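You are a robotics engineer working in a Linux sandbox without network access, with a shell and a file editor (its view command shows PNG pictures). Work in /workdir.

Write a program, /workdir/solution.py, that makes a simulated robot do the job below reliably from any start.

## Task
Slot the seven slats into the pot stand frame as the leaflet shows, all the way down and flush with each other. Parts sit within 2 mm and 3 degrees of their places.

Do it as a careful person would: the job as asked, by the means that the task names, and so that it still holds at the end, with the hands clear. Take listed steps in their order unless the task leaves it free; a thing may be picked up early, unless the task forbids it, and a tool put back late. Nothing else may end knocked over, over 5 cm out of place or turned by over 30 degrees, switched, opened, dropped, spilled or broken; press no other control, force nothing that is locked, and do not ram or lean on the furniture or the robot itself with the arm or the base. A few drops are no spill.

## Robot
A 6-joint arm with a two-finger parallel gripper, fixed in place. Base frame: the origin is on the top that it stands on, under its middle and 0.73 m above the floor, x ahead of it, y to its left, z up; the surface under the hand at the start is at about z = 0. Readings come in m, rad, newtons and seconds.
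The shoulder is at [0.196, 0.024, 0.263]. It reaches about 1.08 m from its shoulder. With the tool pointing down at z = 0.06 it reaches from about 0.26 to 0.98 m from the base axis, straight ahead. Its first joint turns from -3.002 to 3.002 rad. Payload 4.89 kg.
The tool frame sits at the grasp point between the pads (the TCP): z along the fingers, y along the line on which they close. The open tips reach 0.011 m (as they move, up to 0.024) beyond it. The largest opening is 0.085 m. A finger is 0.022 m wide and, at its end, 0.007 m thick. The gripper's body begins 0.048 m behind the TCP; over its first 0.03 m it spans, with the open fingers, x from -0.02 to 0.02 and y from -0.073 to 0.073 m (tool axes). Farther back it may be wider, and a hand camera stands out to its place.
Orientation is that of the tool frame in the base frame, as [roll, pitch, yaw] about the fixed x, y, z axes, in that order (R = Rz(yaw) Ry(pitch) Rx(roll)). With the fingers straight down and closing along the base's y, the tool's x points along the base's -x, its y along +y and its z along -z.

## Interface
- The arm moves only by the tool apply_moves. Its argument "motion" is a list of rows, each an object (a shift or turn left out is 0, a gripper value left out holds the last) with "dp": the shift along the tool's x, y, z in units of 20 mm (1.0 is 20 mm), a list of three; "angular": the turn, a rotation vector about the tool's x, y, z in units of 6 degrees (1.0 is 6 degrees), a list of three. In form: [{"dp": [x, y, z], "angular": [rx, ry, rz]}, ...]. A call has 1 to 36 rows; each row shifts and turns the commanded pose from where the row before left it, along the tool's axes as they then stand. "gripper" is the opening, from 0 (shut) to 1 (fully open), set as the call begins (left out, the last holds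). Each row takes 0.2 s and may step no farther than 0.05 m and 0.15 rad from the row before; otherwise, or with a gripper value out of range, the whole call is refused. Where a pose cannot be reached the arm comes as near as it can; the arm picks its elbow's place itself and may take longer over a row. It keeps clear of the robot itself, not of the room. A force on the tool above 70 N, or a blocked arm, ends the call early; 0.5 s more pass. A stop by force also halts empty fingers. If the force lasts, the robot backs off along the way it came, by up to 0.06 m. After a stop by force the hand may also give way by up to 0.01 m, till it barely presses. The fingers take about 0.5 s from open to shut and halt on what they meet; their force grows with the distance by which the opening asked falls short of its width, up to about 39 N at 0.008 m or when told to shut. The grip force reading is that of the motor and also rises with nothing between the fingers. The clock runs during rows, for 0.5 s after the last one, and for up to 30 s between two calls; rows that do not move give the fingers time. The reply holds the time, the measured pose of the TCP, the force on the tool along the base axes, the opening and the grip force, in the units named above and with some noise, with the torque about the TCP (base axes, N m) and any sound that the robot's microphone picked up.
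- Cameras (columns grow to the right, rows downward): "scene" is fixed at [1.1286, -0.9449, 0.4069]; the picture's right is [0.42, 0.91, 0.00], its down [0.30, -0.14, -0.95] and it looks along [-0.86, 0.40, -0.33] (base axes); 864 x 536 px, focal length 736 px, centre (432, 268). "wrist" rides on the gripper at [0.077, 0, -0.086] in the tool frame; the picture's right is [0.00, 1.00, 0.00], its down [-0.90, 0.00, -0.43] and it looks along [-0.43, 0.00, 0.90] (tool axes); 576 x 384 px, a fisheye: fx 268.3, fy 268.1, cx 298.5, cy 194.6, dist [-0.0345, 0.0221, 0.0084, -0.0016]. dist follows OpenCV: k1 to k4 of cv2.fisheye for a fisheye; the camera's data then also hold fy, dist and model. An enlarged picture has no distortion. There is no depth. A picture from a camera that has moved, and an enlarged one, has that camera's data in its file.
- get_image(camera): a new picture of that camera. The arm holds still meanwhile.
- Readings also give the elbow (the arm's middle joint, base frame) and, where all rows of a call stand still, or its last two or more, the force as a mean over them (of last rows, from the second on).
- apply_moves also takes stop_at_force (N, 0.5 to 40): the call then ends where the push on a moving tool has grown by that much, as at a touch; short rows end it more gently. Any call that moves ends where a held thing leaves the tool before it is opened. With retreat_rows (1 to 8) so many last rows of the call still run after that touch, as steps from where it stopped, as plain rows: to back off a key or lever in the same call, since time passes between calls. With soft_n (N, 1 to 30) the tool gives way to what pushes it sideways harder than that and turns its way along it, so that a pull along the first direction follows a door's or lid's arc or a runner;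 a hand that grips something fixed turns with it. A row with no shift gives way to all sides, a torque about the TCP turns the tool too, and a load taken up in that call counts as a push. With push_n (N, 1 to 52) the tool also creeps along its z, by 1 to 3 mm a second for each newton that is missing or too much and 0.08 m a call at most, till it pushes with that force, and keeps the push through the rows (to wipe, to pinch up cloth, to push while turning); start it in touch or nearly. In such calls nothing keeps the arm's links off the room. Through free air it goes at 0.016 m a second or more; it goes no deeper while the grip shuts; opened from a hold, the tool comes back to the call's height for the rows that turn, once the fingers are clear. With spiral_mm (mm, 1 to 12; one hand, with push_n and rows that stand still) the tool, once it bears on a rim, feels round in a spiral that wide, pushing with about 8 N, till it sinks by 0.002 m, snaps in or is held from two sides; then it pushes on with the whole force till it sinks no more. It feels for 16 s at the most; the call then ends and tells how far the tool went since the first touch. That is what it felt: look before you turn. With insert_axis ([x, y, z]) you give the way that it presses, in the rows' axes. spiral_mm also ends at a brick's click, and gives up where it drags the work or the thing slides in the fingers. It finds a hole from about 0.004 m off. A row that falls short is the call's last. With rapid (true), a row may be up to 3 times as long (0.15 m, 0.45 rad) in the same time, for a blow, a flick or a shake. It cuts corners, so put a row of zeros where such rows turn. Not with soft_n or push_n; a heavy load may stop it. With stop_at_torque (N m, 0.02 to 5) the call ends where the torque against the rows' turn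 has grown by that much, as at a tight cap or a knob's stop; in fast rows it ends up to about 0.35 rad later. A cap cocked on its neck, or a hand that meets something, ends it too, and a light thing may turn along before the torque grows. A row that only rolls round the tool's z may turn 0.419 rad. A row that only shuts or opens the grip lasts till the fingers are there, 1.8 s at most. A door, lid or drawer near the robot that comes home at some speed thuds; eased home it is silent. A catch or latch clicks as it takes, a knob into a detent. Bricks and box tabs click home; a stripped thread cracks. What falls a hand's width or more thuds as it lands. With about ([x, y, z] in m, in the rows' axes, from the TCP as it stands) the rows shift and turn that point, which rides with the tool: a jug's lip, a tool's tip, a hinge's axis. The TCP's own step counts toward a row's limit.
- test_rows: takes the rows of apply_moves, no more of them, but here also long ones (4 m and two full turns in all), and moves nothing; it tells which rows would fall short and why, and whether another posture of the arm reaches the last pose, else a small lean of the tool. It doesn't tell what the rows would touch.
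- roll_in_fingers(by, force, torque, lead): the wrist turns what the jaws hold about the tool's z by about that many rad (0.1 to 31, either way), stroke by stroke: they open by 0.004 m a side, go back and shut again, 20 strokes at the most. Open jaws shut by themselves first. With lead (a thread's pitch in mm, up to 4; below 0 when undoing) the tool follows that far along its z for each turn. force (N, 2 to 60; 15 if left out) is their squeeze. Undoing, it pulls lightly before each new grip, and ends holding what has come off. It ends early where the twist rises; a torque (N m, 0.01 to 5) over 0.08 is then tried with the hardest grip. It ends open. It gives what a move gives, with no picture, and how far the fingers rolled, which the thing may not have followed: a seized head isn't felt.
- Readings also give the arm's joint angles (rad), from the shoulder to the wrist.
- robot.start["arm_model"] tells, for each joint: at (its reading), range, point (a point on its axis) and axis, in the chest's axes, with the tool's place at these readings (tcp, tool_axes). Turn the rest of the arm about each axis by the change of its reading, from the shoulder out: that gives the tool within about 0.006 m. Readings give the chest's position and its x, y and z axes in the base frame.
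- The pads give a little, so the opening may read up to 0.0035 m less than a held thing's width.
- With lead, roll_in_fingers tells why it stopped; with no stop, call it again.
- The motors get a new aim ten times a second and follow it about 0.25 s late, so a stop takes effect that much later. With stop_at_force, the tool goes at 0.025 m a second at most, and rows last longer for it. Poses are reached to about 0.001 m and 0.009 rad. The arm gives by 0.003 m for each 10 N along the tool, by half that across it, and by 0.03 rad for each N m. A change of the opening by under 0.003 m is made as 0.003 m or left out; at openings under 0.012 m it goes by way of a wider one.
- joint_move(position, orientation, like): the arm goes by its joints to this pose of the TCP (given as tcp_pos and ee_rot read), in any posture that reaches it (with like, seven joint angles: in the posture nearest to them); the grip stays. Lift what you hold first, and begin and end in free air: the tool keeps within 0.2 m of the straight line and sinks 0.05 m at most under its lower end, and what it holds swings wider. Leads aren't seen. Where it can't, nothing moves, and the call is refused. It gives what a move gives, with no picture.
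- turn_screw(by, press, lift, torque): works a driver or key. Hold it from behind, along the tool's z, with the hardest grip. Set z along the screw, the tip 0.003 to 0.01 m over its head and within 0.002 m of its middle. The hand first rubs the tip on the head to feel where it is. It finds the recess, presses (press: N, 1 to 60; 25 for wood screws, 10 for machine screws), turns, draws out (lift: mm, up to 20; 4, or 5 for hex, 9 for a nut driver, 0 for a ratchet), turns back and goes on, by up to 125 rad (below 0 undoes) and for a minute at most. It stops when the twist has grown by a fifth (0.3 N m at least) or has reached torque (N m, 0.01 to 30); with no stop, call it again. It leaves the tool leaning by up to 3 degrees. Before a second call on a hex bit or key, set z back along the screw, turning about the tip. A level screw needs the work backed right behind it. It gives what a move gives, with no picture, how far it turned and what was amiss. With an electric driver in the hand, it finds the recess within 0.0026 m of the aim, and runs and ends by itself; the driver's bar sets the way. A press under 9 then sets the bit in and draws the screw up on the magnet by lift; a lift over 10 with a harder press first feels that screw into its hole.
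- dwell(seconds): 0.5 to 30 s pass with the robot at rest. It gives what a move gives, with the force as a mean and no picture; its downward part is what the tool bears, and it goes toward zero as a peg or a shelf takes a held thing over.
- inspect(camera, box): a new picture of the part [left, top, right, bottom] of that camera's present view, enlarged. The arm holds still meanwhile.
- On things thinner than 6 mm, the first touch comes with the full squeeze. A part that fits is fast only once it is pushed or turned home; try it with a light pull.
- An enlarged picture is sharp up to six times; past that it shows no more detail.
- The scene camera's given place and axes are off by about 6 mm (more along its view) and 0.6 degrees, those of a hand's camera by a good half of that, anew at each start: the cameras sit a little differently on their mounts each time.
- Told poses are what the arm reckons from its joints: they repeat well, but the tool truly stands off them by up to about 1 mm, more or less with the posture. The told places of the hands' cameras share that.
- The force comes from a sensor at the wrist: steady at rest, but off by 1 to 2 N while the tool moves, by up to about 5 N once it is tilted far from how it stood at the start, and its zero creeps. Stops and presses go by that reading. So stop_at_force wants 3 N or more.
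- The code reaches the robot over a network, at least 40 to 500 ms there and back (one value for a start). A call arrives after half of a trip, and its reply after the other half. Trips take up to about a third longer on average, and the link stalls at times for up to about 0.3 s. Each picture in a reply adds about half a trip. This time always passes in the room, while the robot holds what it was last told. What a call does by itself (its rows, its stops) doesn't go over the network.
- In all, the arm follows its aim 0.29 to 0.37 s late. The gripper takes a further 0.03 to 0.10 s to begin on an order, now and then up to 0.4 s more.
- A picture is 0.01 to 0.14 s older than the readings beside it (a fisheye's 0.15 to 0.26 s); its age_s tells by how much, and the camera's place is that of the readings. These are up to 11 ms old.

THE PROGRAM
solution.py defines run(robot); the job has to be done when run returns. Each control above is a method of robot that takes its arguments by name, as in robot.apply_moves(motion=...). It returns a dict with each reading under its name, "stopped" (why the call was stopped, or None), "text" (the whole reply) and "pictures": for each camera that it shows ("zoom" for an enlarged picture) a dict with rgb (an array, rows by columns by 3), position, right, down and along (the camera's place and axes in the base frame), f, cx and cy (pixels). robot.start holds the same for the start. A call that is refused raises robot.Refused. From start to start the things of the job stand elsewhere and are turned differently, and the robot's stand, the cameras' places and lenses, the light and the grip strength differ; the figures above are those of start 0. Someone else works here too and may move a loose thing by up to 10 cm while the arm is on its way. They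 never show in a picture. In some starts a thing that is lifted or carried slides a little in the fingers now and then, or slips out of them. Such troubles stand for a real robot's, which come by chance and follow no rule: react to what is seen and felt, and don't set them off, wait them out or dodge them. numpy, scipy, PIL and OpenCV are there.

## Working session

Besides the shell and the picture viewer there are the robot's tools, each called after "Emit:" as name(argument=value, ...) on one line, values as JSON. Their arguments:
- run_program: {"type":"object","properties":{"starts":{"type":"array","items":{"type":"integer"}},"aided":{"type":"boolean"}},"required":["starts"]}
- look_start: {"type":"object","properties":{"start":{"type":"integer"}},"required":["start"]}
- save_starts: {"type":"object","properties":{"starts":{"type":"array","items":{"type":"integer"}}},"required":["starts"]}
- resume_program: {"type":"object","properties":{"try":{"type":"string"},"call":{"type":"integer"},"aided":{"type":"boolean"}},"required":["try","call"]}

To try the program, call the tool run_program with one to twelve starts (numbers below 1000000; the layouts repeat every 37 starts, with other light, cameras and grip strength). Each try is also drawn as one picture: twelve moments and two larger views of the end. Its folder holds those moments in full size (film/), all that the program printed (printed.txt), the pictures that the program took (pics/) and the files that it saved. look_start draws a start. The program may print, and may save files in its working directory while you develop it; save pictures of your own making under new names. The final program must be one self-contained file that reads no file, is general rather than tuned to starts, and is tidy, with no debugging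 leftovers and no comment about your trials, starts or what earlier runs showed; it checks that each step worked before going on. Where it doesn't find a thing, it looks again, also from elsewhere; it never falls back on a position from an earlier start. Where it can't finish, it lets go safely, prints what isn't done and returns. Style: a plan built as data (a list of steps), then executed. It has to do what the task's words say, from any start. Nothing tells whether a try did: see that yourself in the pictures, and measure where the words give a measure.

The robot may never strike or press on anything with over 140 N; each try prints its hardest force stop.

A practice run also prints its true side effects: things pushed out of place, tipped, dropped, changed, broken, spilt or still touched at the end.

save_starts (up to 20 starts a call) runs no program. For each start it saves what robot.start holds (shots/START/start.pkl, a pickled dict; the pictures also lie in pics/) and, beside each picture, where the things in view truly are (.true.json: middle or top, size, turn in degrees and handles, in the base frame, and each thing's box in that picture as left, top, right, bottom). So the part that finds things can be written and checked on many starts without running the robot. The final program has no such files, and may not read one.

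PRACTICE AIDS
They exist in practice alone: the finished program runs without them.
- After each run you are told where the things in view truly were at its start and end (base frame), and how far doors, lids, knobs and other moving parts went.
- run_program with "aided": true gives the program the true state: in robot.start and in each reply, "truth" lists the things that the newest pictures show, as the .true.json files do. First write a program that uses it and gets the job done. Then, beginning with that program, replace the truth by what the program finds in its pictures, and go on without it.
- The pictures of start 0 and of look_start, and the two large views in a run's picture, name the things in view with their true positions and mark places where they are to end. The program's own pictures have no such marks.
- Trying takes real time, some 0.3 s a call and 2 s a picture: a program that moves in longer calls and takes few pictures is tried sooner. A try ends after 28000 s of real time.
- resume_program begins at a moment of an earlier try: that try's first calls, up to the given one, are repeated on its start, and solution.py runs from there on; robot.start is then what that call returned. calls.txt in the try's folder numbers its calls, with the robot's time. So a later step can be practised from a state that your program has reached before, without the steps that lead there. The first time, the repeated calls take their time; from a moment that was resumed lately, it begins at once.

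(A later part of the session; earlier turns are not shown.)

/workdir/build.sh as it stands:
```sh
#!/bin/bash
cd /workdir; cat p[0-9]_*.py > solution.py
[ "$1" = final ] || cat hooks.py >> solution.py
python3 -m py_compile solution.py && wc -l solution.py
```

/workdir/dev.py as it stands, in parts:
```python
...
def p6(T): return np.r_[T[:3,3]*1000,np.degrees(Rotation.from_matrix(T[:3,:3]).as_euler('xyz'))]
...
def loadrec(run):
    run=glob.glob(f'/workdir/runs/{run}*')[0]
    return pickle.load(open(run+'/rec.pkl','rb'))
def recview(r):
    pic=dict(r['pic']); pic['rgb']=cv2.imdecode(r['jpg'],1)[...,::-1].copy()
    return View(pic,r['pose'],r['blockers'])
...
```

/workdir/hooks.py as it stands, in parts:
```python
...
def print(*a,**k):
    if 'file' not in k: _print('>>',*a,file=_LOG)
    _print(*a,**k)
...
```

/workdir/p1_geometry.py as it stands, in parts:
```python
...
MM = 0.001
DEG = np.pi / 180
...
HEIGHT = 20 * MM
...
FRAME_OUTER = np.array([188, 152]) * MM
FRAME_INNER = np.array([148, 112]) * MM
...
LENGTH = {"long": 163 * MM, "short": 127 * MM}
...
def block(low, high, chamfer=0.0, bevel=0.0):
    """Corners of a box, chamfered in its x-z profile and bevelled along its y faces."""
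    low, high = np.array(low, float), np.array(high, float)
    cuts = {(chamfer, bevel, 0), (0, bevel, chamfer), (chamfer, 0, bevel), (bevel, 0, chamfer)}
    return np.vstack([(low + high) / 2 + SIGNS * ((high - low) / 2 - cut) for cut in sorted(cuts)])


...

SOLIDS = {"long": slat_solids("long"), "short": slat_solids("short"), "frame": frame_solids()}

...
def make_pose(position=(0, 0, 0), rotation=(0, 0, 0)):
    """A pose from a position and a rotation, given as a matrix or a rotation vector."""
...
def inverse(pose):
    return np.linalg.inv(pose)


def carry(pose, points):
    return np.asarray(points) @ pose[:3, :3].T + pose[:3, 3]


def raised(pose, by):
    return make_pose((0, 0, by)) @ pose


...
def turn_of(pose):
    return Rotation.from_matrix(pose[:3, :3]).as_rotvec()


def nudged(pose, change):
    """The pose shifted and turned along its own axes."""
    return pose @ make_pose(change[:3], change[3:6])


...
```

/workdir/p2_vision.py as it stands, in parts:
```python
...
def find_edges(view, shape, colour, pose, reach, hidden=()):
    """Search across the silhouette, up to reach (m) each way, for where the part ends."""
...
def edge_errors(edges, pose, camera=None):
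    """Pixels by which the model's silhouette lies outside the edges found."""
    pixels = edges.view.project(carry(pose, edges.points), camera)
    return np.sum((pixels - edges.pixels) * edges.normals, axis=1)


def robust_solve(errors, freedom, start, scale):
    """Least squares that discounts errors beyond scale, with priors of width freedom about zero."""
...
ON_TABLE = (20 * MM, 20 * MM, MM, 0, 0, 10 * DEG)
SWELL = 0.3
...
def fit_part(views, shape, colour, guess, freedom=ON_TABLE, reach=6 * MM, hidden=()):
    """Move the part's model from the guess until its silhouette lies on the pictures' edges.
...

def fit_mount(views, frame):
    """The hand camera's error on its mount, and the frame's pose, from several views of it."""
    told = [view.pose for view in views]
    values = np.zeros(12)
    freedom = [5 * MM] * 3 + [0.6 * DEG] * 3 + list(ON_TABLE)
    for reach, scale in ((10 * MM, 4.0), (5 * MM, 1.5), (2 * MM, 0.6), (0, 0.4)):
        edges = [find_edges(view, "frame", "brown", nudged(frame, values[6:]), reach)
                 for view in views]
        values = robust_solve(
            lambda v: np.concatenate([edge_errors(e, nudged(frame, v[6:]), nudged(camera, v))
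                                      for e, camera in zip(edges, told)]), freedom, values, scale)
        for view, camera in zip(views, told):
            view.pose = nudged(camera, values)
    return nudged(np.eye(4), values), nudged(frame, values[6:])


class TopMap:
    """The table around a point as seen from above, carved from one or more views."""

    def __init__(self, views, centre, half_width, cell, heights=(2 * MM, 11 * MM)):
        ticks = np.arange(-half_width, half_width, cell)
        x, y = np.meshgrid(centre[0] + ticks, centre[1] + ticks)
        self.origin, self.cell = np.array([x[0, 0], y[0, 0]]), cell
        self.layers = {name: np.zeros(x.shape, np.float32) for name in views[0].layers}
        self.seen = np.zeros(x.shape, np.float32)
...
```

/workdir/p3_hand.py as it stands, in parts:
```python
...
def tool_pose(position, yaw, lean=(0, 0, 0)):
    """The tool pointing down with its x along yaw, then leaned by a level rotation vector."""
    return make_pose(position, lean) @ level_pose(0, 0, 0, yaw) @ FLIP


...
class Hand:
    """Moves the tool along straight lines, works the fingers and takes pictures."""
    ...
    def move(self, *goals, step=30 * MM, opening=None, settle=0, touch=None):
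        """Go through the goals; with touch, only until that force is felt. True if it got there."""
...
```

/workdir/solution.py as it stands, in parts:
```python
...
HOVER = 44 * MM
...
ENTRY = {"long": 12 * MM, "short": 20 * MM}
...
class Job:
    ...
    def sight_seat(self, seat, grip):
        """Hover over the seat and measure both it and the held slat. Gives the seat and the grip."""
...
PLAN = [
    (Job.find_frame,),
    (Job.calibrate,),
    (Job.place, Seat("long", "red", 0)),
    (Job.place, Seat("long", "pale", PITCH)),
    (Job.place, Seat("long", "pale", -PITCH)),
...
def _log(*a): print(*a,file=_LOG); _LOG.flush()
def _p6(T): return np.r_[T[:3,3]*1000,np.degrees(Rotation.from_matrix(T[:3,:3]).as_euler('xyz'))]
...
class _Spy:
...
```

```bash
cd /workdir; sed -i "s/    if 'file' not in k: _print('>>',\*a,file=_LOG)/    if 'file' not in k: _print('>>',*a,file=_LOG)\n    if a and a[0] in ('miss','above','proud','seen','dbg'): return/" hooks.py; grep -v "line_up\|trim\|places\|calibrate" runs/011_start0/log.txt | cut -c1-200 | sed -n '14,200p' | cut -c1-175 | tail -85
```

```text
  #89 214.8 insert z=39.0 lean=4 err [-0.59 -1.07  0.32  0.27 -0.62  0.11] F [0.5, -0.6, 1.2] M [0.02, 0.02, 0.04] w 11.9  
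>> above 0.4325582859087788
  #90 216.4 set_opening z=38.5 lean=3 err  F [-0.4, 0.0, 0.6] M [0.02, -0.01, 0.04] w 19.1  
  #91 218.1 rise z=69.6 lean=3 err [-0.22 -1.16  0.71  0.04 -0.04  0.23] F [0.0, -0.5, 0.0] M [0.07, 0.0, 0.02] w 19.1  
  #92 219.9 press z=69.1 lean=0 err [-0.26 -0.26  1.2   0.21 -0.4   0.23] F [-0.3, 0.2, -0.4] M [-0.02, -0.05, 0.03] w 0.0  
  #93 224.4 press z=51.8 lean=0 err [-0.9  -1.2  -9.5   0.21 -0.4   0.23] F [0.2, -0.3, 0.9] M [0.03, 0.04, 0.03] w 0.0 NOT-THERE ['stopped in row 18: the force on the tool ch
>> proud -0.5000000000000073
  #94 226.2 rise z=89.3 lean=0 err [ 0.73  0.37  0.7   0.21 -0.4   0.23] F [-0.3, -0.2, -0.2] M [0.04, -0.03, 0.03] w 0.0  
  #95 228.8 place z=89.2 lean=0 err  F [-0.4, -0.2, -0.3] M [0.03, -0.05, 0.04] w 85.3  
      TRUE long pale slat [342, -705, 18] -49.0 0 [0.008, 0.028]
  view 22 place
>> seen Seat(size='long', colour='pale', offset=-0.036000000000000004) 1.0 1.0
  #97 238.2 travel z=107.9 lean=0 err [ 0.05  1.37  2.1   0.09 -0.4   0.11] F [-0.4, -0.3, -0.1] M [0.07, -0.08, 0.04] w 85.3  
  view 23 look_closely
    fit look_closely short pale sup 0.84/1.00 n 140 at [ 277.4  -402.76    9.93    0.      0.    128.59] chg [ 2.33 -3.95 -0.07  0.    0.    0.59]
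  #99 243.8 pick z=60.2 lean=0 err [ 0.44  1.64  1.6  -0.09 -0.17  0.36] F [-0.2, -0.2, 0.2] M [0.04, -0.04, 0.03] w 20.9  
  view 24 pick
    fit pick short pale sup 0.98/1.00 n 195 at [ 276.72 -401.26   10.79    0.      0.    128.61] chg [ 1.59 -0.41  0.79  0.    0.    0.02]
  #101 247.0 pick z=36.7 lean=0 err [ 0.21  1.02  1.7  -0.18 -0.34  0.16] F [-0.1, -0.5, -0.1] M [0.08, -0.02, 0.02] w 20.9  
  #102 248.5 set_opening z=37.1 lean=0 err  F [-0.1, -0.8, 0.7] M [0.01, -0.02, 0.0] w 11.9  
  #103 250.5 rise z=88.5 lean=0 err [ 0.1   1.32  1.5   0.12 -0.06  0.28] F [0.1, 0.1, -0.5] M [0.0, 0.02, 0.02] w 11.9  
  #104 256.5 travel z=89.3 lean=0 err [ 0.39 -0.53  0.7  -0.09 -0.11  0.06] F [0.3, -0.5, -0.2] M [0.09, 0.01, 0.02] w 11.9  
  #105 259.2 sight_seat z=71.5 lean=0 err [ 0.38 -0.67 -0.4   0.02  0.    0.01] F [-0.4, -0.2, 0.2] M [0.03, -0.08, 0.01] w 11.9  
      TRUE short pale slat [302, -714, 45] -139.0 0 [0.034, 0.055]
  view 25 sight_seat
    fit sight_seat short pale sup 0.75/0.73 n 100 at [ 301.64 -713.67   45.59   -0.      0.2    40.37] chg [ 0.07  0.37  1.19 -0.03  0.2  -0.31]
    fit sight_seat frame brown sup 1.00/1.00 n 277 at [ 314.04 -728.37   10.48    0.      0.    130.74] chg [-0.18 -0.26  0.48  0.    0.    0.06]
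>> miss [ 0.05  0.43 -0.27  0.04 -0.4  -0.71]
>> miss [ 0.08 -0.39 -0.37  0.07 -0.08 -0.42]
  #109 268.1 insert z=55.4 lean=0 err [ 0.8  -0.78 -2.02 -0.38 -0.62  0.29] F [-0.1, -0.4, -0.2] M [0.06, 0.0, 0.04] w 11.9 NOT-THERE ['stopped in row 16: the force on the too
>> above 11.004572740094538
  #110 270.2 insert z=70.5 lean=0 err [-0.18  0.37 -0.59 -0.38 -0.62  0.29] F [-0.4, 0.1, -0.6] M [0.0, -0.06, 0.03] w 11.9  
  #111 272.1 sight_seat z=70.2 lean=0 err [ 0.04  0.27 -0.29 -0.46 -0.43  0.43] F [-0.5, -0.1, -0.8] M [0.01, -0.07, 0.02] w 11.9  
      TRUE short pale slat [303, -715, 44] -140.0 0 [0.033, 0.054]
  view 26 sight_seat
    fit sight_seat short pale sup 0.71/0.71 n 97 at [ 302.52 -715.14   44.85   -0.47    0.25   40.3 ] chg [ 0.04  0.01  0.56 -0.01 -0.18 -0.01]
    fit sight_seat frame brown sup 1.00/1.00 n 279 at [ 314.06 -728.68   10.12    0.      0.    130.8 ] chg [-0.24  0.19  0.12  0.    0.    0.06]
>> miss [-0.2   0.17  0.29 -0.2   0.08 -0.64]
  #114 278.8 insert z=55.2 lean=1 err [ 0.19  0.36 -2.9  -0.4  -1.13  0.47] F [-0.2, -0.2, -0.2] M [0.03, -0.04, 0.02] w 11.9 NOT-THERE ['stopped in row 15: the force on the t
>> above 11.724778356532818
  #115 280.9 insert z=69.6 lean=1 err [ 0.08  0.21 -0.25 -0.   -0.    0.  ] F [0.3, 0.3, -0.5] M [-0.02, 0.05, 0.01] w 11.9  
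  #116 282.8 sight_seat z=69.4 lean=0 err [ 0.08  0.16 -0.05 -0.24 -0.02  0.04] F [0.3, -0.1, -0.6] M [0.03, 0.07, 0.01] w 11.9  
      TRUE short pale slat [303, -715, 43] -139.0 1 [0.032, 0.053]
  view 27 sight_seat
    fit sight_seat short pale sup 0.74/0.72 n 104 at [ 302.55 -715.2    44.24   -0.25    0.51   40.77] chg [ 0.01 -0.01  0.19 -0.01  0.49  0.01]
    fit sight_seat frame brown sup 1.00/1.00 n 279 at [ 314.26 -728.6    10.21    0.      0.    130.75] chg [-0.07 -0.2   0.21  0.    0.   -0.04]
>> miss [-0.32  0.21  0.26 -0.32  0.25  0.02]
  #119 287.9 insert z=62.5 lean=1 err [  0.24  -0.03 -10.18  -0.32  -0.01   0.08] F [-0.1, -0.3, 0.5] M [0.07, -0.06, 0.04] w 11.9 NOT-THERE ['stopped in row 7: the force on t
>> above 19.13724386040202
  #120 289.6 insert z=69.2 lean=1 err [-0.27  0.16 -0.05 -0.32 -0.13  0.02] F [-0.4, 0.0, -0.8] M [0.0, -0.09, 0.03] w 11.9  
  #121 291.5 sight_seat z=68.9 lean=1 err [ 0.18  0.3   0.26 -0.08 -0.11 -0.02] F [-0.4, 0.2, -0.4] M [-0.02, -0.06, 0.02] w 11.9  
      TRUE short pale slat [303, -715, 42] -139.0 0 [0.032, 0.052]
  view 28 sight_seat
    fit sight_seat short pale sup 0.75/0.77 n 107 at [ 302.84 -715.13   43.74   -0.09    0.11   40.8 ] chg [ 0.01 -0.01  0.   -0.01  0.    0.03]
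    fit sight_seat frame brown sup 1.00/1.00 n 279 at [ 314.26 -728.47   10.23    0.      0.    130.73] chg [ 0.1  -0.08  0.23  0.    0.   -0.02]
>> miss [ 0.05 -0.07  0.64  0.05  0.07  0.39]
  #124 296.7 insert z=61.9 lean=1 err [ 0.4  -0.2  -9.63 -0.17 -0.11 -0.08] F [-0.2, -0.2, -0.4] M [0.05, -0.02, 0.01] w 11.9 NOT-THERE ['stopped in row 8: the force on the to
>> above 18.516235635502426
  #125 298.5 insert z=69.4 lean=1 err [-0.04  0.36 -0.25 -0.17 -0.22 -0.08] F [-0.3, -0.4, -0.7] M [0.08, -0.05, 0.01] w 11.9  
  #126 300.5 sight_seat z=69.2 lean=1 err [ 0.11  0.4  -0.05 -0.09 -0.11 -0.07] F [0.0, 0.0, -0.7] M [0.0, 0.01, 0.01] w 11.9  
      TRUE short pale slat [303, -715, 43] -139.0 0 [0.032, 0.053]
  view 29 sight_seat
    fit sight_seat short pale sup 0.75/0.75 n 107 at [ 302.85 -715.12   44.15   -0.1     0.03   40.79] chg [ 0.01 -0.    0.11 -0.01 -0.08 -0.01]
    fit sight_seat frame brown sup 1.00/1.00 n 279 at [ 314.33 -728.46   10.21    0.      0.    130.73] chg [-0.04 -0.07  0.21  0.    0.   -0.01]
>> miss [0.06 0.32 0.08 0.06 0.47 0.  ]
>> miss [-0.46 -1.2   0.08 -0.46 -1.06  0.  ]
>> miss [0.06 0.32 0.08 0.06 0.47 0.  ]
>> miss [0.23 1.35 0.67 0.23 0.36 1.22]
>> miss [-0.43 -0.8   0.08 -0.43 -0.53  0.  ]
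>> miss [ 0.55 -0.59 -0.42  0.55 -0.32 -0.5 ]
  #134 314.4 insert z=62.0 lean=1 err [ -0.25   0.84 -10.18  -0.3   -0.03  -0.06] F [-0.3, 0.2, -0.2] M [-0.01, -0.04, 0.01] w 11.9 NOT-THERE ['stopped in row 7: the force on 
>> above 18.739339342086893
  #135 316.1 insert z=69.0 lean=1 err [-0.07  0.08  0.05 -0.42 -0.03 -0.06] F [0.0, -0.7, -0.4] M [0.12, 0.01, 0.01] w 11.9  
  #136 318.1 sight_seat z=68.8 lean=1 err [ 0.57 -0.74  0.25 -0.16 -0.03 -0.12] F [-0.1, -0.5, -0.2] M [0.09, 0.0, 0.01] w 11.9  
      TRUE short pale slat [303, -714, 42] -139.0 0 [0.032, 0.052]
  view 30 sight_seat
    fit sight_seat short pale sup 0.76/0.75 n 108 at [ 302.57 -713.94   43.69   -0.17    0.1    40.85] chg [-0.    0.01 -0.06 -0.01  0.06  0.  ]
    fit sight_seat frame brown sup 1.00/1.00 n 277 at [ 314.13 -728.35   10.1     0.      0.    130.74] chg [0.21 0.09 0.1  0.   0.   0.01]
>> miss [-0.38 -0.22  0.19 -0.38  0.02 -0.02]
  #139 323.2 insert z=62.8 lean=1 err [  0.52  -0.65 -10.23  -0.33  -0.13  -0.23] F [-0.1, 0.2, 0.6] M [0.05, 0.02, 0.03] w 11.9 NOT-THERE ['stopped in row 7: the force on the
>> above 19.586448599003774
  #140 324.9 insert z=68.8 lean=1 err [-0.23 -0.2   0.31 -0.45 -0.13 -0.23] F [0.0, -0.6, -0.1] M [0.08, 0.03, 0.02] w 11.9  
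>> TROUBLE place [Seat(size='short', colour='pale', offset=0.018000000000000002)] the slat does not go into its pockets
      TRUE short pale slat [303, -716, 42] -139.0 0 [0.032, 0.052]
  view 31 recover
```

```bash
cd /workdir && cat p1_geometry.py p2_vision.py p3_hand.py > solution.py && cat >> solution.py <<'EOF'
import pickle
def run(robot):
    h=Hand(robot); rng=np.random.default_rng(0); D=[]
    base=tool_pose([0.45,-0.5,0.10],2.0)
    h.move(base,settle=3)
    def go(tag,T,settle=1):
        h.move(T,settle=settle); D.append((tag,T,h.pose,h.reading['joint angles'],h.reading['ft_force']))
    for i in range(120): go('xy',make_pose(np.r_[rng.uniform(-1.6,1.6,2),0]*MM)@base)
    for i in range(25): go('z',raised(base,-i*MM))
    for i in range(25): go('zup',raised(base,(i-25)*MM))
    for i in range(60): go('rot',base@make_pose(rotation=rng.uniform(-0.8,0.8,3)*DEG))
    pickle.dump(D,open('d.pkl','wb'))
EOF
```

```text
(no output)
```

Emit:
run_program(starts=[0], aided=true)

```text
start 0: the program ran to its end; ended at 363 s after 231 calls; force stops 0; side effects: none; picture: runs/012_start0/film.png
truly, at the start (base frame, m): pot stand frame middle [0.314, -0.728, 0.01], turned 131.0 degrees; long pale slat middle [0.449, -0.855, 0.01], turned -141.0 degrees; long red slat middle [0.463, -0.767, 0.01], turned -141.0 degrees; long pale slat middle [0.5, -0.878, 0.01], turned -136.0 degrees; short red slat middle [0.205, -0.599, 0.01], turned 34.0 degrees; short pale slat middle [0.172, -0.481, 0.01], turned 140.0 degrees; short pale slat middle [0.278, -0.401, 0.01], turned -51.0 degrees; short red slat middle [0.394, -0.578, 0.01], turned 87.0 degrees; yellow network plug middle [0.099, -0.458, 0.007], turned -135.0 degrees; blue network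 plug middle [0.181, -0.362, 0.007], turned -135.0 degrees; pot stand leaflet middle [0.115, -0.842, 0.133], turned 136.0 degrees; black round plug middle [0.075, -0.316, 0.007], turned -135.0 degrees
truly, at the end (base frame, m): pot stand frame middle [0.314, -0.728, 0.01], turned 131.0 degrees; long pale slat middle [0.449, -0.855, 0.01], turned -141.0 degrees; long red slat middle [0.463, -0.767, 0.01], turned -141.0 degrees; long pale slat middle [0.5, -0.878, 0.01], turned -136.0 degrees; short red slat middle [0.205, -0.599, 0.01], turned 34.0 degrees; short pale slat middle [0.172, -0.481, 0.01], turned 140.0 degrees; short pale slat middle [0.278, -0.401, 0.01], turned -51.0 degrees; short red slat middle [0.394, -0.578, 0.01], turned 87.0 degrees; blue network plug middle [0.181, -0.362, 0.007], turned -135.0 degrees; yellow network plug middle [0.099, -0.458, 0.007], turned -135.0 degrees
```

```bash
cd /workdir && python3 - <<'EOF'
from dev import *
D=pickle.load(open('runs/012_start0/d.pkl','rb'))
base=tool_pose([0.45,-0.5,0.10],2.0)
im=np.full((500,1500,3),255,np.uint8)
def pt(p,o): return (int(o+250+p[0]*100),int(250-p[1]*100))
for tag,T,P,q,F in D:
    if tag=='xy':
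        a=(T[:3,3]-base[:3,3])/MM; b=(P[:3,3]-base[:3,3])/MM
        cv2.line(im,pt(a,0),pt(b,0),(200,200,200),1); cv2.circle(im,pt(b,0),3,(0,0,255),-1)
    if tag=='rot':
        a=turn_of(T@inverse(base))/DEG*2; b=turn_of(P@inverse(base))/DEG*2
        cv2.line(im,pt(a,500),pt(b,500),(200,200,200),1); cv2.circle(im,pt(b,500),3,(0,0,255),-1)
        cv2.line(im,pt(a[1:],1000),pt(b[1:],1000),(200,200,200),1); cv2.circle(im,pt(b[1:],1000),3,(0,0,255),-1)
cv2.imwrite('viz/a.png',im)
print(np.array([np.r_[(P[:3,3]-T[:3,3])/MM,turn_of(P@inverse(T))/DEG] for tag,T,P,q,F in D if tag[0]=='z']))
print(np.array([(P[:3,3]-T[:3,3])/MM for tag,T,P,q,F in D if tag=='rot']).std(0))
EOF
```

```text
[[ 0.2   0.2  -0.4   0.07  0.13  0.23]
 [ 0.2   0.2  -0.5   0.07  0.13  0.23]
 [ 0.2   0.1  -0.7   0.07  0.13  0.23]
 [ 0.1   0.3  -0.8   0.07  0.13  0.23]
 [ 0.4   0.4  -0.5   0.07  0.13  0.23]
 [ 0.4   0.4   0.4   0.07  0.13  0.23]
 [ 0.1   0.5  -0.4   0.07  0.13  0.23]
 [ 0.1   0.5  -0.6   0.07  0.13  0.23]
 [ 0.3   0.3  -0.3   0.07  0.13  0.23]
 [ 0.3   0.3  -0.5   0.07  0.13  0.23]
 [ 0.2   0.2  -0.7   0.07  0.13  0.23]
 [ 0.3   0.4  -0.6   0.07  0.13  0.23]
 [ 0.    0.4  -0.6   0.07  0.13  0.23]
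 [ 0.1   0.5  -0.7   0.07  0.13  0.23]
 [ 0.1   0.5   0.3   0.07  0.13  0.23]
 [ 0.4   0.4  -0.3   0.07  0.13  0.23]
 [ 0.4   0.5  -0.5   0.07  0.13  0.23]
 [ 0.2   0.4  -0.4   0.07  0.13  0.23]
 [ 0.2   0.3  -0.7   0.07  0.13  0.23]
 [ 0.2   0.6  -0.7   0.07  0.13  0.23]
 [ 0.2   0.6  -0.6   0.07  0.13  0.23]
 [ 0.2   0.5   0.4   0.07  0.13  0.23]
 [ 0.1   0.3  -0.3   0.07  0.13  0.23]
 [ 0.1   0.5  -0.3   0.07  0.13  0.23]
 [ 0.2   0.5  -0.4   0.07  0.13  0.23]
 [ 0.    0.2  -0.4   0.07  0.13  0.23]
 [ 0.2   0.4  -0.6   0.07  0.13  0.23]
 [ 0.2   0.7  -0.7   0.07  0.13  0.23]
 [ 0.2   0.6  -0.7   0.07  0.13  0.23]
 [ 0.4   0.6  -0.8   0.07  0.13  0.23]
 [ 0.3   0.6  -0.7   0.07  0.13  0.23]
 [ 0.4   0.5  -0.7   0.07  0.13  0.23]
 [ 0.1   0.6   0.    0.07  0.13  0.23]
 [ 0.2   0.6  -0.2   0.07  0.13  0.23]
 [ 0.3   0.6  -0.2   0.07  0.13  0.23]
 [ 0.2   0.6  -0.2   0.07  0.13  0.23]
 [ 0.1   0.5  -0.    0.07  0.13  0.23]
 [ 0.2   0.7  -0.2   0.07  0.13  0.23]
 [ 0.1   0.7  -0.1   0.07  0.13  0.23]
 [ 0.1   0.8  -0.2   0.07  0.13  0.23]
 [ 0.2   0.7  -0.5   0.07  0.13  0.23]
 [ 0.3   0.8  -0.3   0.07  0.13  0.23]
 [ 0.1   0.6  -0.4   0.07  0.13  0.23]
 [ 0.1   0.6  -0.3   0.07  0.13  0.23]
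 [ 0.1   0.7  -0.4   0.07  0.13  0.23]
 [ 0.2   0.7  -0.6   0.07  0.13  0.23]
 [ 0.1   0.7  -0.5   0.07  0.13  0.23]
 [-0.2   0.    0.2   0.07  0.13  0.23]
 [-0.1   0.1   0.    0.07  0.13  0.23]
 [ 0.    0.    0.    0.07  0.13  0.23]]
[0.3  0.26 0.32]
```

View /workdir/viz/a.png

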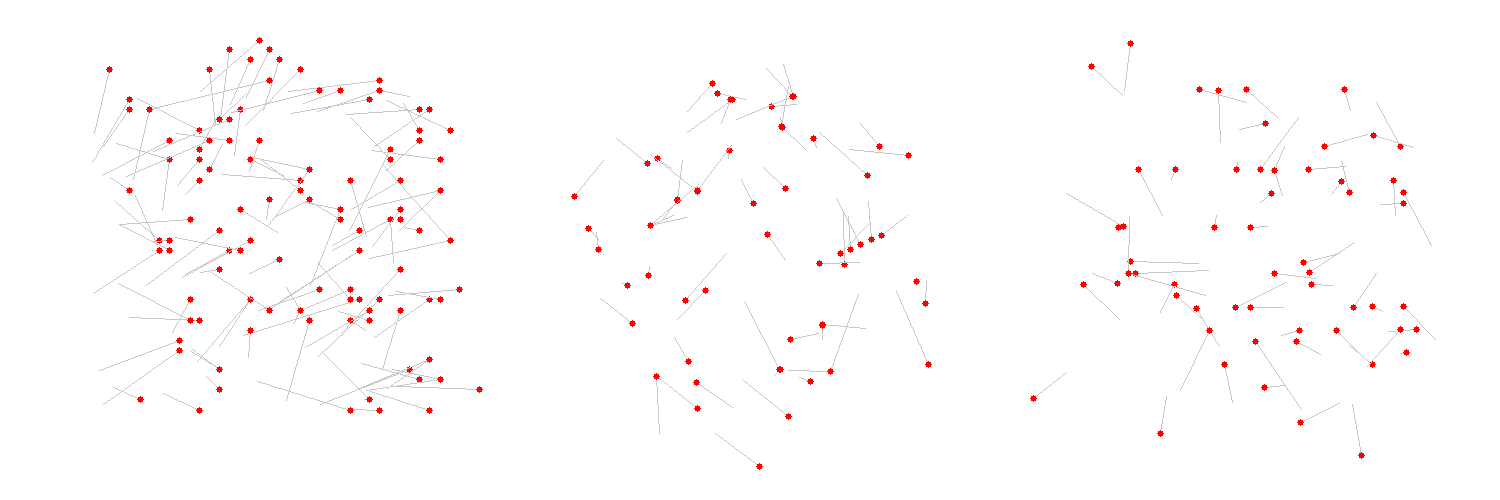

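```bash
cd /workdir && python3 - <<'EOF'
from dev import *
D=pickle.load(open('runs/012_start0/d.pkl','rb'))
im=np.full((700,2100,3),255,np.uint8)
def pt(p,o): return (int(o+350+p[0]*100),int(350-p[1]*100))
rows=[]
for (t0,T0,P0,_,_),(tag,T,P,q,F) in zip(D,D[1:]):
    if tag=='xy':
        a=(T[:3,3]-P0[:3,3])/MM; b=(P[:3,3]-P0[:3,3])/MM
        cv2.line(im,pt(a,0),pt(b,0),(200,200,200),1); cv2.circle(im,pt(b,0),3,(0,0,255),-1)
        rows.append(np.r_[(T[:3,3]-T0[:3,3])/MM,a,b,np.linalg.norm(b),(P[:3,3]-T[:3,3])/MM])
    if tag=='rot' and t0=='rot':
        a=turn_of(T@inverse(P0))/DEG*2; b=turn_of(P@inverse(P0))/DEG*2
        cv2.line(im,pt(a,700),pt(b,700),(200,200,200),1); cv2.circle(im,pt(b,700),3,(0,0,255),-1)
        cv2.line(im,pt(a[1:],1400),pt(b[1:],1400),(200,200,200),1); cv2.circle(im,pt(b[1:],1400),3,(0,0,255),-1)
cv2.imwrite('viz/a.png',im)
rows=np.array(rows); print(rows[:45]); print(rows[:,-3:].mean(0),rows[:,-3:].std(0))
EOF
```

```text
[[-1.91 -0.81  0.   -1.97 -0.95  0.5  -1.2  -0.4   0.1   1.27  0.77  0.55 -0.4 ]
 [ 2.47  2.87  0.    1.7   2.32  0.4   2.1   1.9  -0.1   2.83  0.4  -0.42 -0.5 ]
 [-0.66 -0.59  0.   -1.06 -0.17  0.5  -1.4   0.    0.    1.4  -0.34  0.17 -0.5 ]
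 [-0.2   0.66  0.    0.14  0.49  0.5   0.3   1.   -0.1   1.05  0.16  0.51 -0.6 ]
 [ 0.87 -2.98  0.    0.71 -3.49  0.6   1.   -3.5   0.    3.64  0.29 -0.01 -0.6 ]
 [ 0.13  0.1   0.   -0.16  0.11  0.6  -0.1   0.1   0.    0.14  0.06 -0.01 -0.6 ]
 [-0.41  0.45  0.   -0.47  0.46  0.6   0.    0.    0.    0.    0.47 -0.46 -0.6 ]
 [ 0.43  1.17  0.   -0.04  1.63  0.6  -0.2   2.2   1.    2.42 -0.16  0.57  0.4 ]
 [-1.8  -0.38  0.   -1.64 -0.95 -0.4  -1.2  -0.7   0.    1.39  0.44  0.25  0.4 ]
 [-0.87 -0.95  0.   -1.31 -1.2  -0.4  -0.5  -0.9  -0.3   1.07  0.81  0.3   0.1 ]
 [ 2.06  1.67  0.    1.25  1.37 -0.1   1.6   1.3  -0.2   2.07  0.35 -0.07 -0.1 ]
 [-0.18 -0.84  0.   -0.53 -0.77  0.1  -0.4  -1.    0.    1.08  0.13 -0.23 -0.1 ]
 [ 1.22  1.91  0.    1.09  2.14  0.1   0.8   2.2  -0.1   2.34 -0.29  0.06 -0.2 ]
 [-1.   -1.06  0.   -0.71 -1.12  0.2  -0.4  -1.3  -0.1   1.36  0.31 -0.18 -0.3 ]
 [ 0.01 -0.84  0.   -0.3  -0.66  0.3   0.    0.1   0.    0.1   0.3   0.76 -0.3 ]
 [-1.77  1.06  0.   -2.07  0.31  0.3  -1.9   1.    0.1   2.15  0.17  0.69 -0.2 ]
 [ 1.25 -1.32  0.    1.08 -2.01  0.2   1.7  -1.8  -0.1   2.48  0.62  0.21 -0.3 ]
 [-0.13  1.85  0.   -0.75  1.65  0.3  -0.2   2.2  -0.1   2.21  0.55  0.55 -0.4 ]
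 [ 1.43 -1.7   0.    0.89 -2.26  0.4   1.6  -2.2  -0.2   2.73  0.71  0.06 -0.6 ]
 [-1.16 -0.11  0.   -1.87 -0.17  0.6  -1.    0.4   0.2   1.1   0.87  0.57 -0.4 ]
 [ 0.07  0.05  0.   -0.8  -0.52  0.4   0.    0.    0.    0.    0.8   0.52 -0.4 ]
 [-0.65  1.77  0.   -1.45  1.25  0.4  -1.5   1.8  -0.1   2.35 -0.05  0.55 -0.5 ]
 [-0.53 -0.85  0.   -0.47 -1.41  0.5  -0.4  -0.9  -0.2   1.    0.07  0.51 -0.7 ]
 [-0.46  0.67  0.   -0.53  0.16  0.7   0.    0.    0.    0.    0.53 -0.16 -0.7 ]
 [ 2.25 -1.9   0.    1.72 -1.73  0.7   2.3  -1.1   0.3   2.57  0.58  0.63 -0.4 ]
 [ 0.29 -0.58  0.   -0.3  -1.21  0.4   0.3  -1.4  -0.3   1.46  0.6  -0.19 -0.7 ]
 [-1.73  0.29  0.   -2.32  0.48  0.7  -1.8   1.1   0.1   2.11  0.52  0.62 -0.6 ]
 [ 0.37  2.07  0.   -0.16  1.45  0.6  -0.1   1.9   0.8   2.06  0.06  0.45  0.2 ]
 [-0.7  -2.38  0.   -0.76 -2.83 -0.2  -0.4  -3.    0.1   3.03  0.36 -0.17  0.3 ]
 [ 0.56  0.47  0.    0.19  0.64 -0.3   0.5   1.1  -0.2   1.22  0.31  0.46  0.1 ]
 [-1.    1.22  0.   -1.31  0.76 -0.1  -0.8   0.5  -0.2   0.96  0.51 -0.26 -0.1 ]
 [ 0.67  0.29  0.    0.16  0.55  0.1   0.3   0.7   0.    0.76  0.14  0.15 -0.1 ]
 [-0.32  0.86  0.   -0.46  0.71  0.1   0.7   1.    0.1   1.22  1.16  0.29  0.  ]
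 [ 0.53 -2.68  0.   -0.63 -2.96  0.   -0.5  -3.1   0.    3.14  0.13 -0.14  0.  ]
 [ 0.84  2.63  0.    0.71  2.77  0.    1.5   2.9  -0.1   3.27  0.79  0.13 -0.1 ]
 [-0.6   0.09  0.   -1.39 -0.05  0.1  -1.2   0.4   0.    1.26  0.19  0.45 -0.1 ]
 [ 0.19 -1.69  0.   -0.   -2.14  0.1   0.3  -2.   -0.1   2.02  0.3   0.14 -0.2 ]
 [ 0.39  1.82  0.    0.08  1.68  0.2   1.    1.8   0.    2.06  0.92  0.12 -0.2 ]
 [ 1.05 -1.71  0.    0.14 -1.83  0.2   0.1  -1.4  -0.1   1.41 -0.04  0.43 -0.3 ]
 [-0.61  0.12  0.   -0.58 -0.31  0.3   0.    0.    0.    0.    0.58  0.31 -0.3 ]
 [-0.73  0.92  0.   -1.31  0.61  0.3  -0.9   0.3   0.    0.95  0.41 -0.31 -0.3 ]
 [-0.37 -0.16  0.   -0.77  0.15  0.3   0.    0.1   0.    0.1   0.77 -0.05 -0.3 ]
 [ 0.95  0.63  0.    0.18  0.68  0.3   0.8   0.9   0.1   1.21  0.62  0.22 -0.2 ]
 [-1.91 -0.65  0.   -2.53 -0.87  0.2  -1.7  -0.5  -0.2   1.78  0.83  0.37 -0.4 ]
 [ 2.6   0.76  0.    1.77  0.4   0.4   2.4   0.1   0.1   2.4   0.63 -0.3  -0.3 ]]
[ 0.41  0.15 -0.3 ] [0.31 0.33 0.27]
```

View /workdir/viz/a.png

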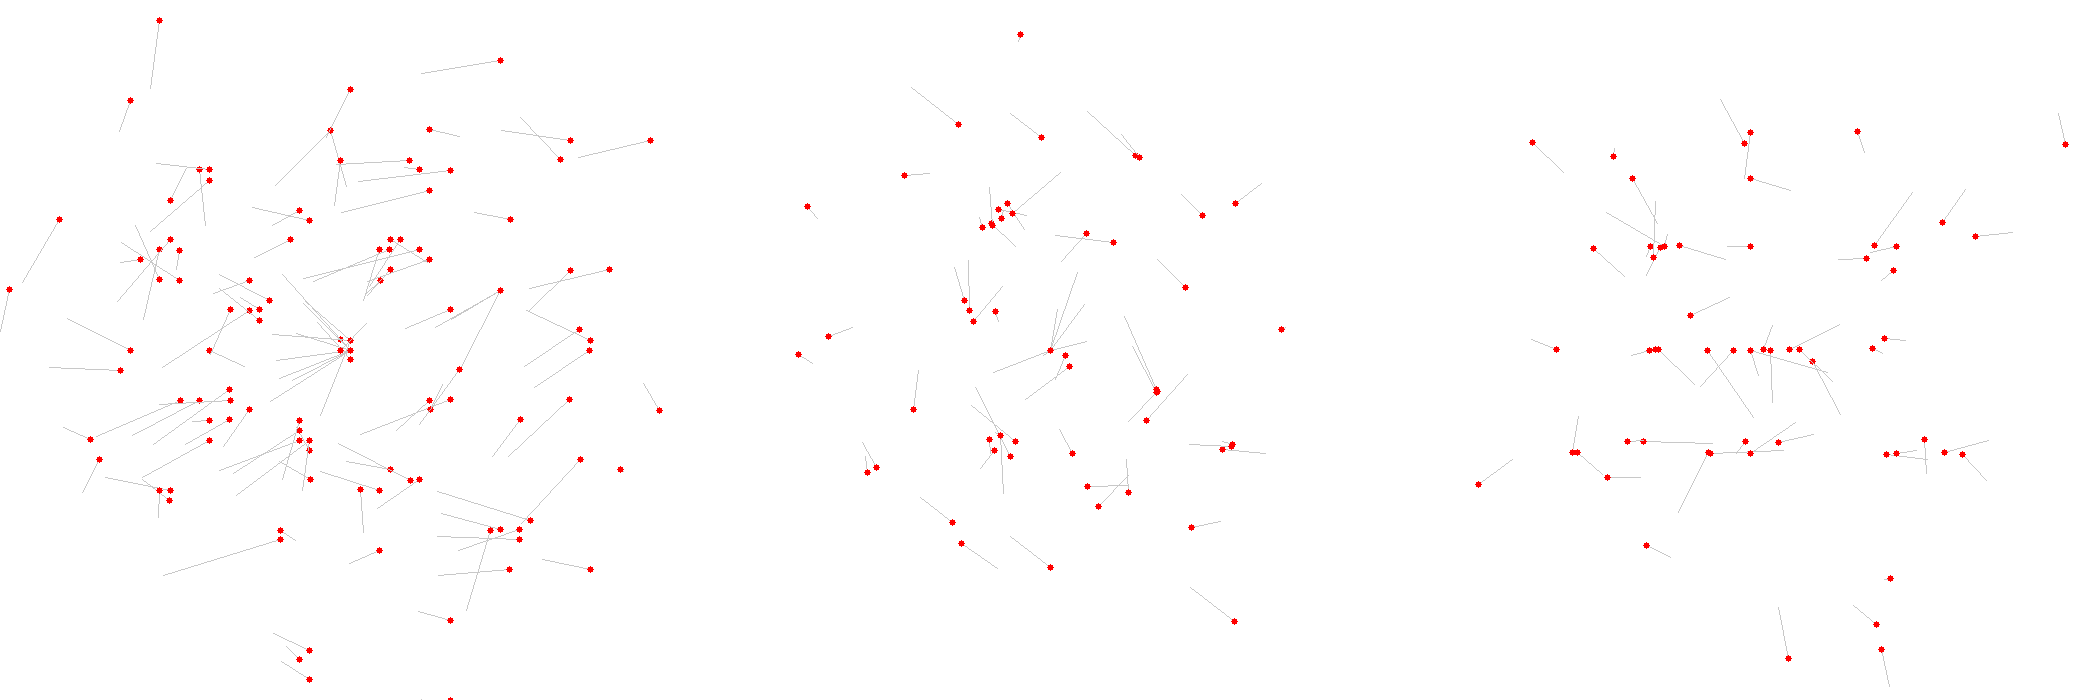

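```bash
cd /workdir && python3 - <<'EOF'
s=open('p2_vision.py').read()
old=s[s.index('def fit_mount'):s.index('class TopMap')]
new='''def fit_mount(views, frame):
    """The hand camera's error on its mount, and the frame's pose, from several views of it."""
    told = [view.pose for view in views]
    values = np.zeros(13)
    freedom = [5 * MM] * 3 + [0.6 * DEG] * 3 + [*ON_TABLE, SWELL]
    for reach, scale in ((10 * MM, 4.0), (5 * MM, 1.5), (2 * MM, 0.6), (0, 0.4)):
        edges = [find_edges(view, "frame", "brown", nudged(frame, values[6:]), reach)
                 for view in views]
        values = robust_solve(
            lambda v: np.concatenate([edge_errors(e, nudged(frame, v[6:]), nudged(camera, v))
                                      for e, camera in zip(edges, told)]) + v[12], freedom, values, scale)
        for view, camera in zip(views, told):
            view.pose = nudged(camera, values)
    return nudged(np.eye(4), values), nudged(frame, values[6:])


'''
open('p2_vision.py','w').write(s.replace(old,new))
EOF
cat > t8.py <<'EOF'
from dev import *
import dev
def fs(b):
    (ox, oy), (ix, iy), z = FRAME_OUTER / 2, FRAME_INNER / 2, HEIGHT / 2
    return [block((ix, -oy, -z), (ox, oy, z),b,b), block((-ox, -oy, -z), (-ix, oy, z),b,b),
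            block((-ox, iy, -z), (ox, oy, z),b,b), block((-ox, -oy, -z), (ox, -iy, z),b,b)]
for run in sys.argv[1:]:
  R=loadrec(run)
  cal=[r for r in R if r['who']=='calibrate'][:7]
  m0=inverse(R[1]['tool'])@R[1]['pose']
  for b in (0,0.45,0.8):
    SOLIDS['frame']=fs(b*MM)
    vs=[recview(r) for r in cal]
    for v,r in zip(vs,cal): v.pose=r['tool']@m0
    err,frame=fit_mount(vs,cal[0]['fits'][0][2]); m=m0@err
    out={'long':[],'short':[],'frame':[]}; hand=[]
    for r in R:
        if r['who'] in('pick','sight_seat') and r['fits'] and len(out['frame'])<12:
            v=recview(r); v.pose=r['tool']@m
            for s,c,g,a,k,pose,sup in r['fits']:
                if r['who']=='pick' or s=='frame':
                    f=fit_part([v],s,c,pose,(.02,.02,.004,0,0,.1),reach=2*MM,hidden=k.get('hidden',()))
                    if f.sound: out[s].append(f.pose[2,3]*1e3-10)
    print(run,b,p6(err),p6(frame),{k:np.round(x,1).tolist() for k,x in out.items()})
EOF
python3 t8.py 011_start0 011_start1 011_start2 011_start13
```

```text
011_start0 0 [-1.4  -0.85  1.55 -0.1  -0.11  0.03] [ 313.72 -729.03   10.61    0.      0.    130.44] {'long': [1.4, 1.5, 0.4], 'short': [1.0], 'frame': [0.2, 0.2, 0.2, 0.4, 0.5, 0.6, 0.2, 0.3, 0.3, 0.3, 0.2]}
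011_start0 0.45 [-1.38 -1.02  1.94 -0.1  -0.11  0.03] [ 313.73 -729.03   10.62    0.      0.    130.44] {'long': [1.0, 1.1, -0.1], 'short': [0.6], 'frame': [0.2, 0.2, 0.2, 0.4, 0.5, 0.6, 0.2, 0.3, 0.3, 0.3, 0.2]}
011_start0 0.8 [-1.38 -1.17  2.24 -0.1  -0.11  0.04] [ 313.73 -729.03   10.63    0.      0.    130.44] {'long': [0.6, 0.8, -0.3], 'short': [0.3], 'frame': [0.3, 0.2, 0.2, 0.4, 0.6, 0.6, 0.2, 0.3, 0.4, 0.3, 0.2]}
011_start1 0 [-1.15 -1.18 -0.78 -0.14  0.62 -0.14] [ 381.49 -732.57   10.03    0.      0.    139.98] {'long': [0.6, -0.1, 0.4], 'short': [0.6, 0.8], 'frame': [-0.2, -0.2, -0.2, -0.3, -0.1, -0.1, -0.0, -0.4, -0.2, -0.0, -0.1, -0.1]}
011_start1 0.45 [-1.14 -1.33 -0.39 -0.13  0.62 -0.15] [ 381.48 -732.57   10.05    0.      0.    139.98] {'long': [0.1, -0.5, 0.1], 'short': [0.2, 0.4], 'frame': [-0.2, -0.2, -0.2, -0.3, -0.0, -0.1, 0.0, -0.4, -0.1, 0.0, -0.1, -0.1]}
011_start1 0.8 [-1.13 -1.47 -0.09 -0.13  0.61 -0.14] [ 381.48 -732.57   10.06    0.      0.    139.97] {'long': [-0.2, -0.8, -0.2], 'short': [-0.1, 0.1], 'frame': [-0.1, -0.1, -0.2, -0.3, -0.0, -0.1, 0.0, -0.4, -0.1, 0.1, -0.1, -0.0]}
011_start2 0 [-1.4  -2.65 -3.57 -0.09  0.09 -0.01] [ 299.89 -672.58    9.77    0.      0.    140.53] {'long': [-0.2, -0.2, -0.2], 'short': [0.2, -0.0], 'frame': [-0.9, -0.9, -0.6, -0.8, -0.6, -0.9, -0.6, -0.5, -0.8, -0.9, -0.8, -0.6]}
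011_start2 0.45 [-1.4  -2.82 -3.18 -0.09  0.09 -0.01] [ 299.89 -672.58    9.79    0.      0.    140.53] {'long': [-0.6, -0.7, -0.6], 'short': [-0.3, -0.5], 'frame': [-0.8, -0.9, -0.6, -0.7, -0.5, -0.8, -0.6, -0.5, -0.8, -0.9, -0.8, -0.6]}
011_start2 0.8 [-1.4  -2.93 -2.88 -0.09  0.09 -0.01] [ 299.89 -672.58    9.8     0.      0.    140.53] {'long': [-0.9, -1.0, -0.9], 'short': [-0.6, -0.8], 'frame': [-0.8, -0.8, -0.6, -0.7, -0.5, -0.8, -0.6, -0.5, -0.7, -0.8, -0.8, -0.6]}
011_start13 0 [-1.15 -1.18 -0.78 -0.14  0.62 -0.14] [ 381.49 -732.57   10.03    0.      0.    139.98] {'long': [0.6, -0.1, 0.4], 'short': [0.6, 0.8], 'frame': [-0.2, -0.2, -0.2, -0.3, -0.1, -0.1, -0.0, -0.4, -0.2, -0.0, -0.1, -0.1]}
011_start13 0.45 [-1.14 -1.33 -0.39 -0.13  0.62 -0.15] [ 381.48 -732.57   10.05    0.      0.    139.98] {'long': [0.1, -0.5, 0.1], 'short': [0.2, 0.4], 'frame': [-0.2, -0.2, -0.2, -0.3, -0.0, -0.1, 0.0, -0.4, -0.1, 0.0, -0.1, -0.1]}
011_start13 0.8 [-1.13 -1.47 -0.09 -0.13  0.61 -0.14] [ 381.48 -732.57   10.06    0.      0.    139.97] {'long': [-0.2, -0.8, -0.2], 'short': [-0.1, 0.1], 'frame': [-0.1, -0.1, -0.2, -0.3, -0.0, -0.1, 0.0, -0.4, -0.1, 0.1, -0.1, -0.0]}
```

```bash
cd /workdir && sed -i "s|run=glob.glob(f'/workdir/runs/{run}\*')\[0\]|run=sorted(glob.glob(f'/workdir/runs/{run}*'))[0]|" dev.py && python3 - <<'EOF'
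s=open('p1_geometry.py').read()
old=s[s.index("    return [block((ix, -oy, -z)"):s.index("SOLIDS = ")]
new='''    walls = [((ix, -oy, -z), (ox, oy, z)), ((-ox, -oy, -z), (-ix, oy, z)),
             ((-ox, iy, -z), (ox, oy, z)), ((-ox, -oy, -z), (ox, -iy, z))]
    return [block(low, high, 0.6 * MM, 0.6 * MM) for low, high in walls]


'''
open('p1_geometry.py','w').write(s.replace(old,new))
EOF
cat > exp_ins.py <<'EOF'

def run(robot):
    R=pickle.load(open('/workdir/runs/011_start0/rec.pkl','rb')); r=R[VIEW]
    robot=_Spy(robot)
    st=pickle.load(open('/workdir/shots/0/start.pkl','rb'))
    robot.start={**st,**robot.start,'pictures':st['pictures']}
    job=Job(robot); hand=job.hand
    hand.mount=inverse(r['tool'])@r['pose']@make_pose((0,-0.25*MM,0.5*MM))
    job.frame=r['fits'][1][5]; grip=inverse(r['tool'])@r['fits'][0][5]
    seats=[p[1] for p in PLAN if len(p)>1]; job.filled=seats[:NF]; seat=seats[NF]
    ends = np.array([[-1, 0, 0], [1, 0, 0]]) * LENGTH[seat.size] / 2 - [0, 0, HEIGHT / 2]
    rng=np.random.default_rng(1)
    def rows(L,**k):
        hand.reading=robot.apply_moves(motion=[{'dp':[x/20 for x in p[:3]],'angular':[0,0,p[3]/6]} for p in L],**k)
        t=hand.reading['text'].split('\n'); return [x[:150] for x in t if not any(x.startswith(w) for w in ('clock','tcp_pos','ee_rot','ft_force','moment','width','finger_force','joint','elbow','chest','mean'))]
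    for trial in range(TRIALS):
        g0=grip
        home,grip=job.sight_seat(seat,grip)
        off=rng.uniform(-1,1,2)*OFF*MM
        target=raised(home,ENTRY[seat.size]+3*MM)
        goal=target@make_pose((*off,0))@inverse(grip)
        hand.move(hand.aim@inverse(hand.pose)@goal,step=4*MM,settle=2)
        m=inverse(hand.pose)@goal
        aim=nudged(hand.aim,np.r_[m[:3,3],turn_of(m)]/2)
        hand.move(nudged(aim,[2*MM,2*MM,0,0,0,1.5*DEG]),aim,settle=2)
        miss=(carry(inverse(target) @ hand.pose @ grip, ends) - ends)/MM
        left=8.5*MM if seat.size=='short' else 0
        ab=lambda: round(((hand.pose @ grip)[2, 3] - home[2, 3])/MM,1)
        out=[]
        for f in FORCES:
            hand.move(raised(hand.aim,left-ab()*MM),step=MM,touch=f,settle=1); out.append(ab())
            if ab()<left/MM+2: break
        else:
            a0=hand.aim
            if trial%2:
                w=[(1,0,0,0),(-1,1,0,0),(-1,-1,0,0),(1,-1,0,0),(1,1,0,0),(-1,0,0,0)]
                e=rows([np.array(p)*1.2 for p in w for p in (p,(0,0,0,0))],push_n=6); out+=['wiggle',ab(),e]
            else:
                e=rows([(0,0,0,0)]*3,push_n=8,spiral_mm=2); out+=['spiral',ab(),e]
            hand.aim=make_pose(hand.pose[:3,3],a0[:3,:3])
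        _log('RES',trial,'miss along %.2f across %.2f %.2f'%(miss[0,0],miss[0,1],miss[1,1]),out,'gripchg',_p6(inverse(g0)@grip))
        hand.move(raised(hand.aim,HOVER-home[2,3]-ab()*MM),step=3*MM)
    pickle.dump(_REC,open('rec.pkl','wb'))
EOF
./build.sh; (echo "VIEW=27;NF=3;TRIALS=24;OFF=1.2;FORCES=(4,10)"; cat exp_ins.py) >> solution.py; grep -n "sight_seat" runs/011_start0/log.txt | head -20
```

```text
982 solution.py
47:  #27 66.7 sight_seat z=67.4 lean=0 err [-0.5  -0.06 -0.7  -0.09 -0.11 -0.08] F [-0.2, 0.0, 0.4] M [0.01, -0.01, 0.0] w 11.9  
49:  view 11 sight_seat
50:    fit sight_seat long red sup 0.78/0.88 n 174 at [ 313.71 -729.63   45.9    -0.09    0.47  130.35] chg [ 0.1   0.37  1.2  -0.    0.35 -0.17]
51:    fit sight_seat frame brown sup 1.00/1.00 n 276 at [ 313.56 -728.78   10.14    0.      0.    130.53] chg [ 0.3  -0.05 -0.18  0.    0.    0.09]
69:  #38 86.8 sight_seat z=65.8 lean=0 err [-0.27 -0.36 -0.3   0.04 -0.35 -0.22] F [-0.1, -0.3, -0.3] M [0.03, -0.02, 0.02] w 11.9  
72:  view 12 sight_seat
73:    fit sight_seat long red sup 0.81/0.89 n 177 at [ 313.57 -729.32   44.37    0.08    0.34  130.71] chg [-0.01 -0.02  0.08  0.04 -0.02 -0.03]
74:    fit sight_seat frame brown sup 0.99/1.00 n 279 at [ 313.46 -728.82   10.08    0.      0.    130.53] chg [0.03 0.11 0.08 0.   0.   0.01]
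109:  #61 144.5 sight_seat z=66.9 lean=1 err [ 0.14  0.31  0.06  0.04 -0.15  0.13] F [0.2, -0.3, 0.1] M [0.07, 0.04, 0.01] w 11.9  
111:  view 16 sight_seat
112:    fit sight_seat long pale sup 0.86/0.97 n 179 at [ 286.01 -752.06   44.68    0.4     0.72  130.19] chg [ 0.09  0.26  0.75  0.37  0.57 -0.22]
113:    fit sight_seat frame brown sup 1.00/1.00 n 242 at [ 313.85 -728.69   10.09    0.      0.    130.6 ] chg [-0.15 -0.38  0.09  0.    0.    0.07]
119:  #66 154.3 sight_seat z=66.4 lean=1 err [-0.01 -0.5  -0.19 -0.47 -0.03 -0.11] F [-0.3, -0.2, -0.3] M [0.04, -0.05, 0.02] w 11.9  
121:  view 17 sight_seat
122:    fit sight_seat long pale sup 0.84/0.99 n 184 at [ 286.24 -752.42   44.28   -0.37    0.81  130.7 ] chg [-0.02  0.08  0.09  0.1   0.78  0.  ]
123:    fit sight_seat frame brown sup 1.00/1.00 n 247 at [ 313.81 -728.69   10.27    0.      0.    130.63] chg [0.02 0.03 0.27 0.   0.   0.03]
152:  #86 207.2 sight_seat z=65.7 lean=5 err [-1.09 -0.6   0.32  0.22 -0.24  0.22] F [-0.1, -0.6, 0.6] M [0.08, 0.03, 0.06] w 11.9  
154:  view 21 sight_seat
155:    fit sight_seat long pale sup 0.77/0.94 n 178 at [ 340.4  -706.15   45.54   -0.07    1.07  130.29] chg [ 0.99  0.46  1.77 -0.27  0.82 -0.11]
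156:    fit sight_seat frame brown sup 0.98/1.00 n 260 at [ 313.72 -728.4    10.4     0.      0.    130.69] chg [ 0.28 -0.13  0.4   0.    0.    0.06]
```

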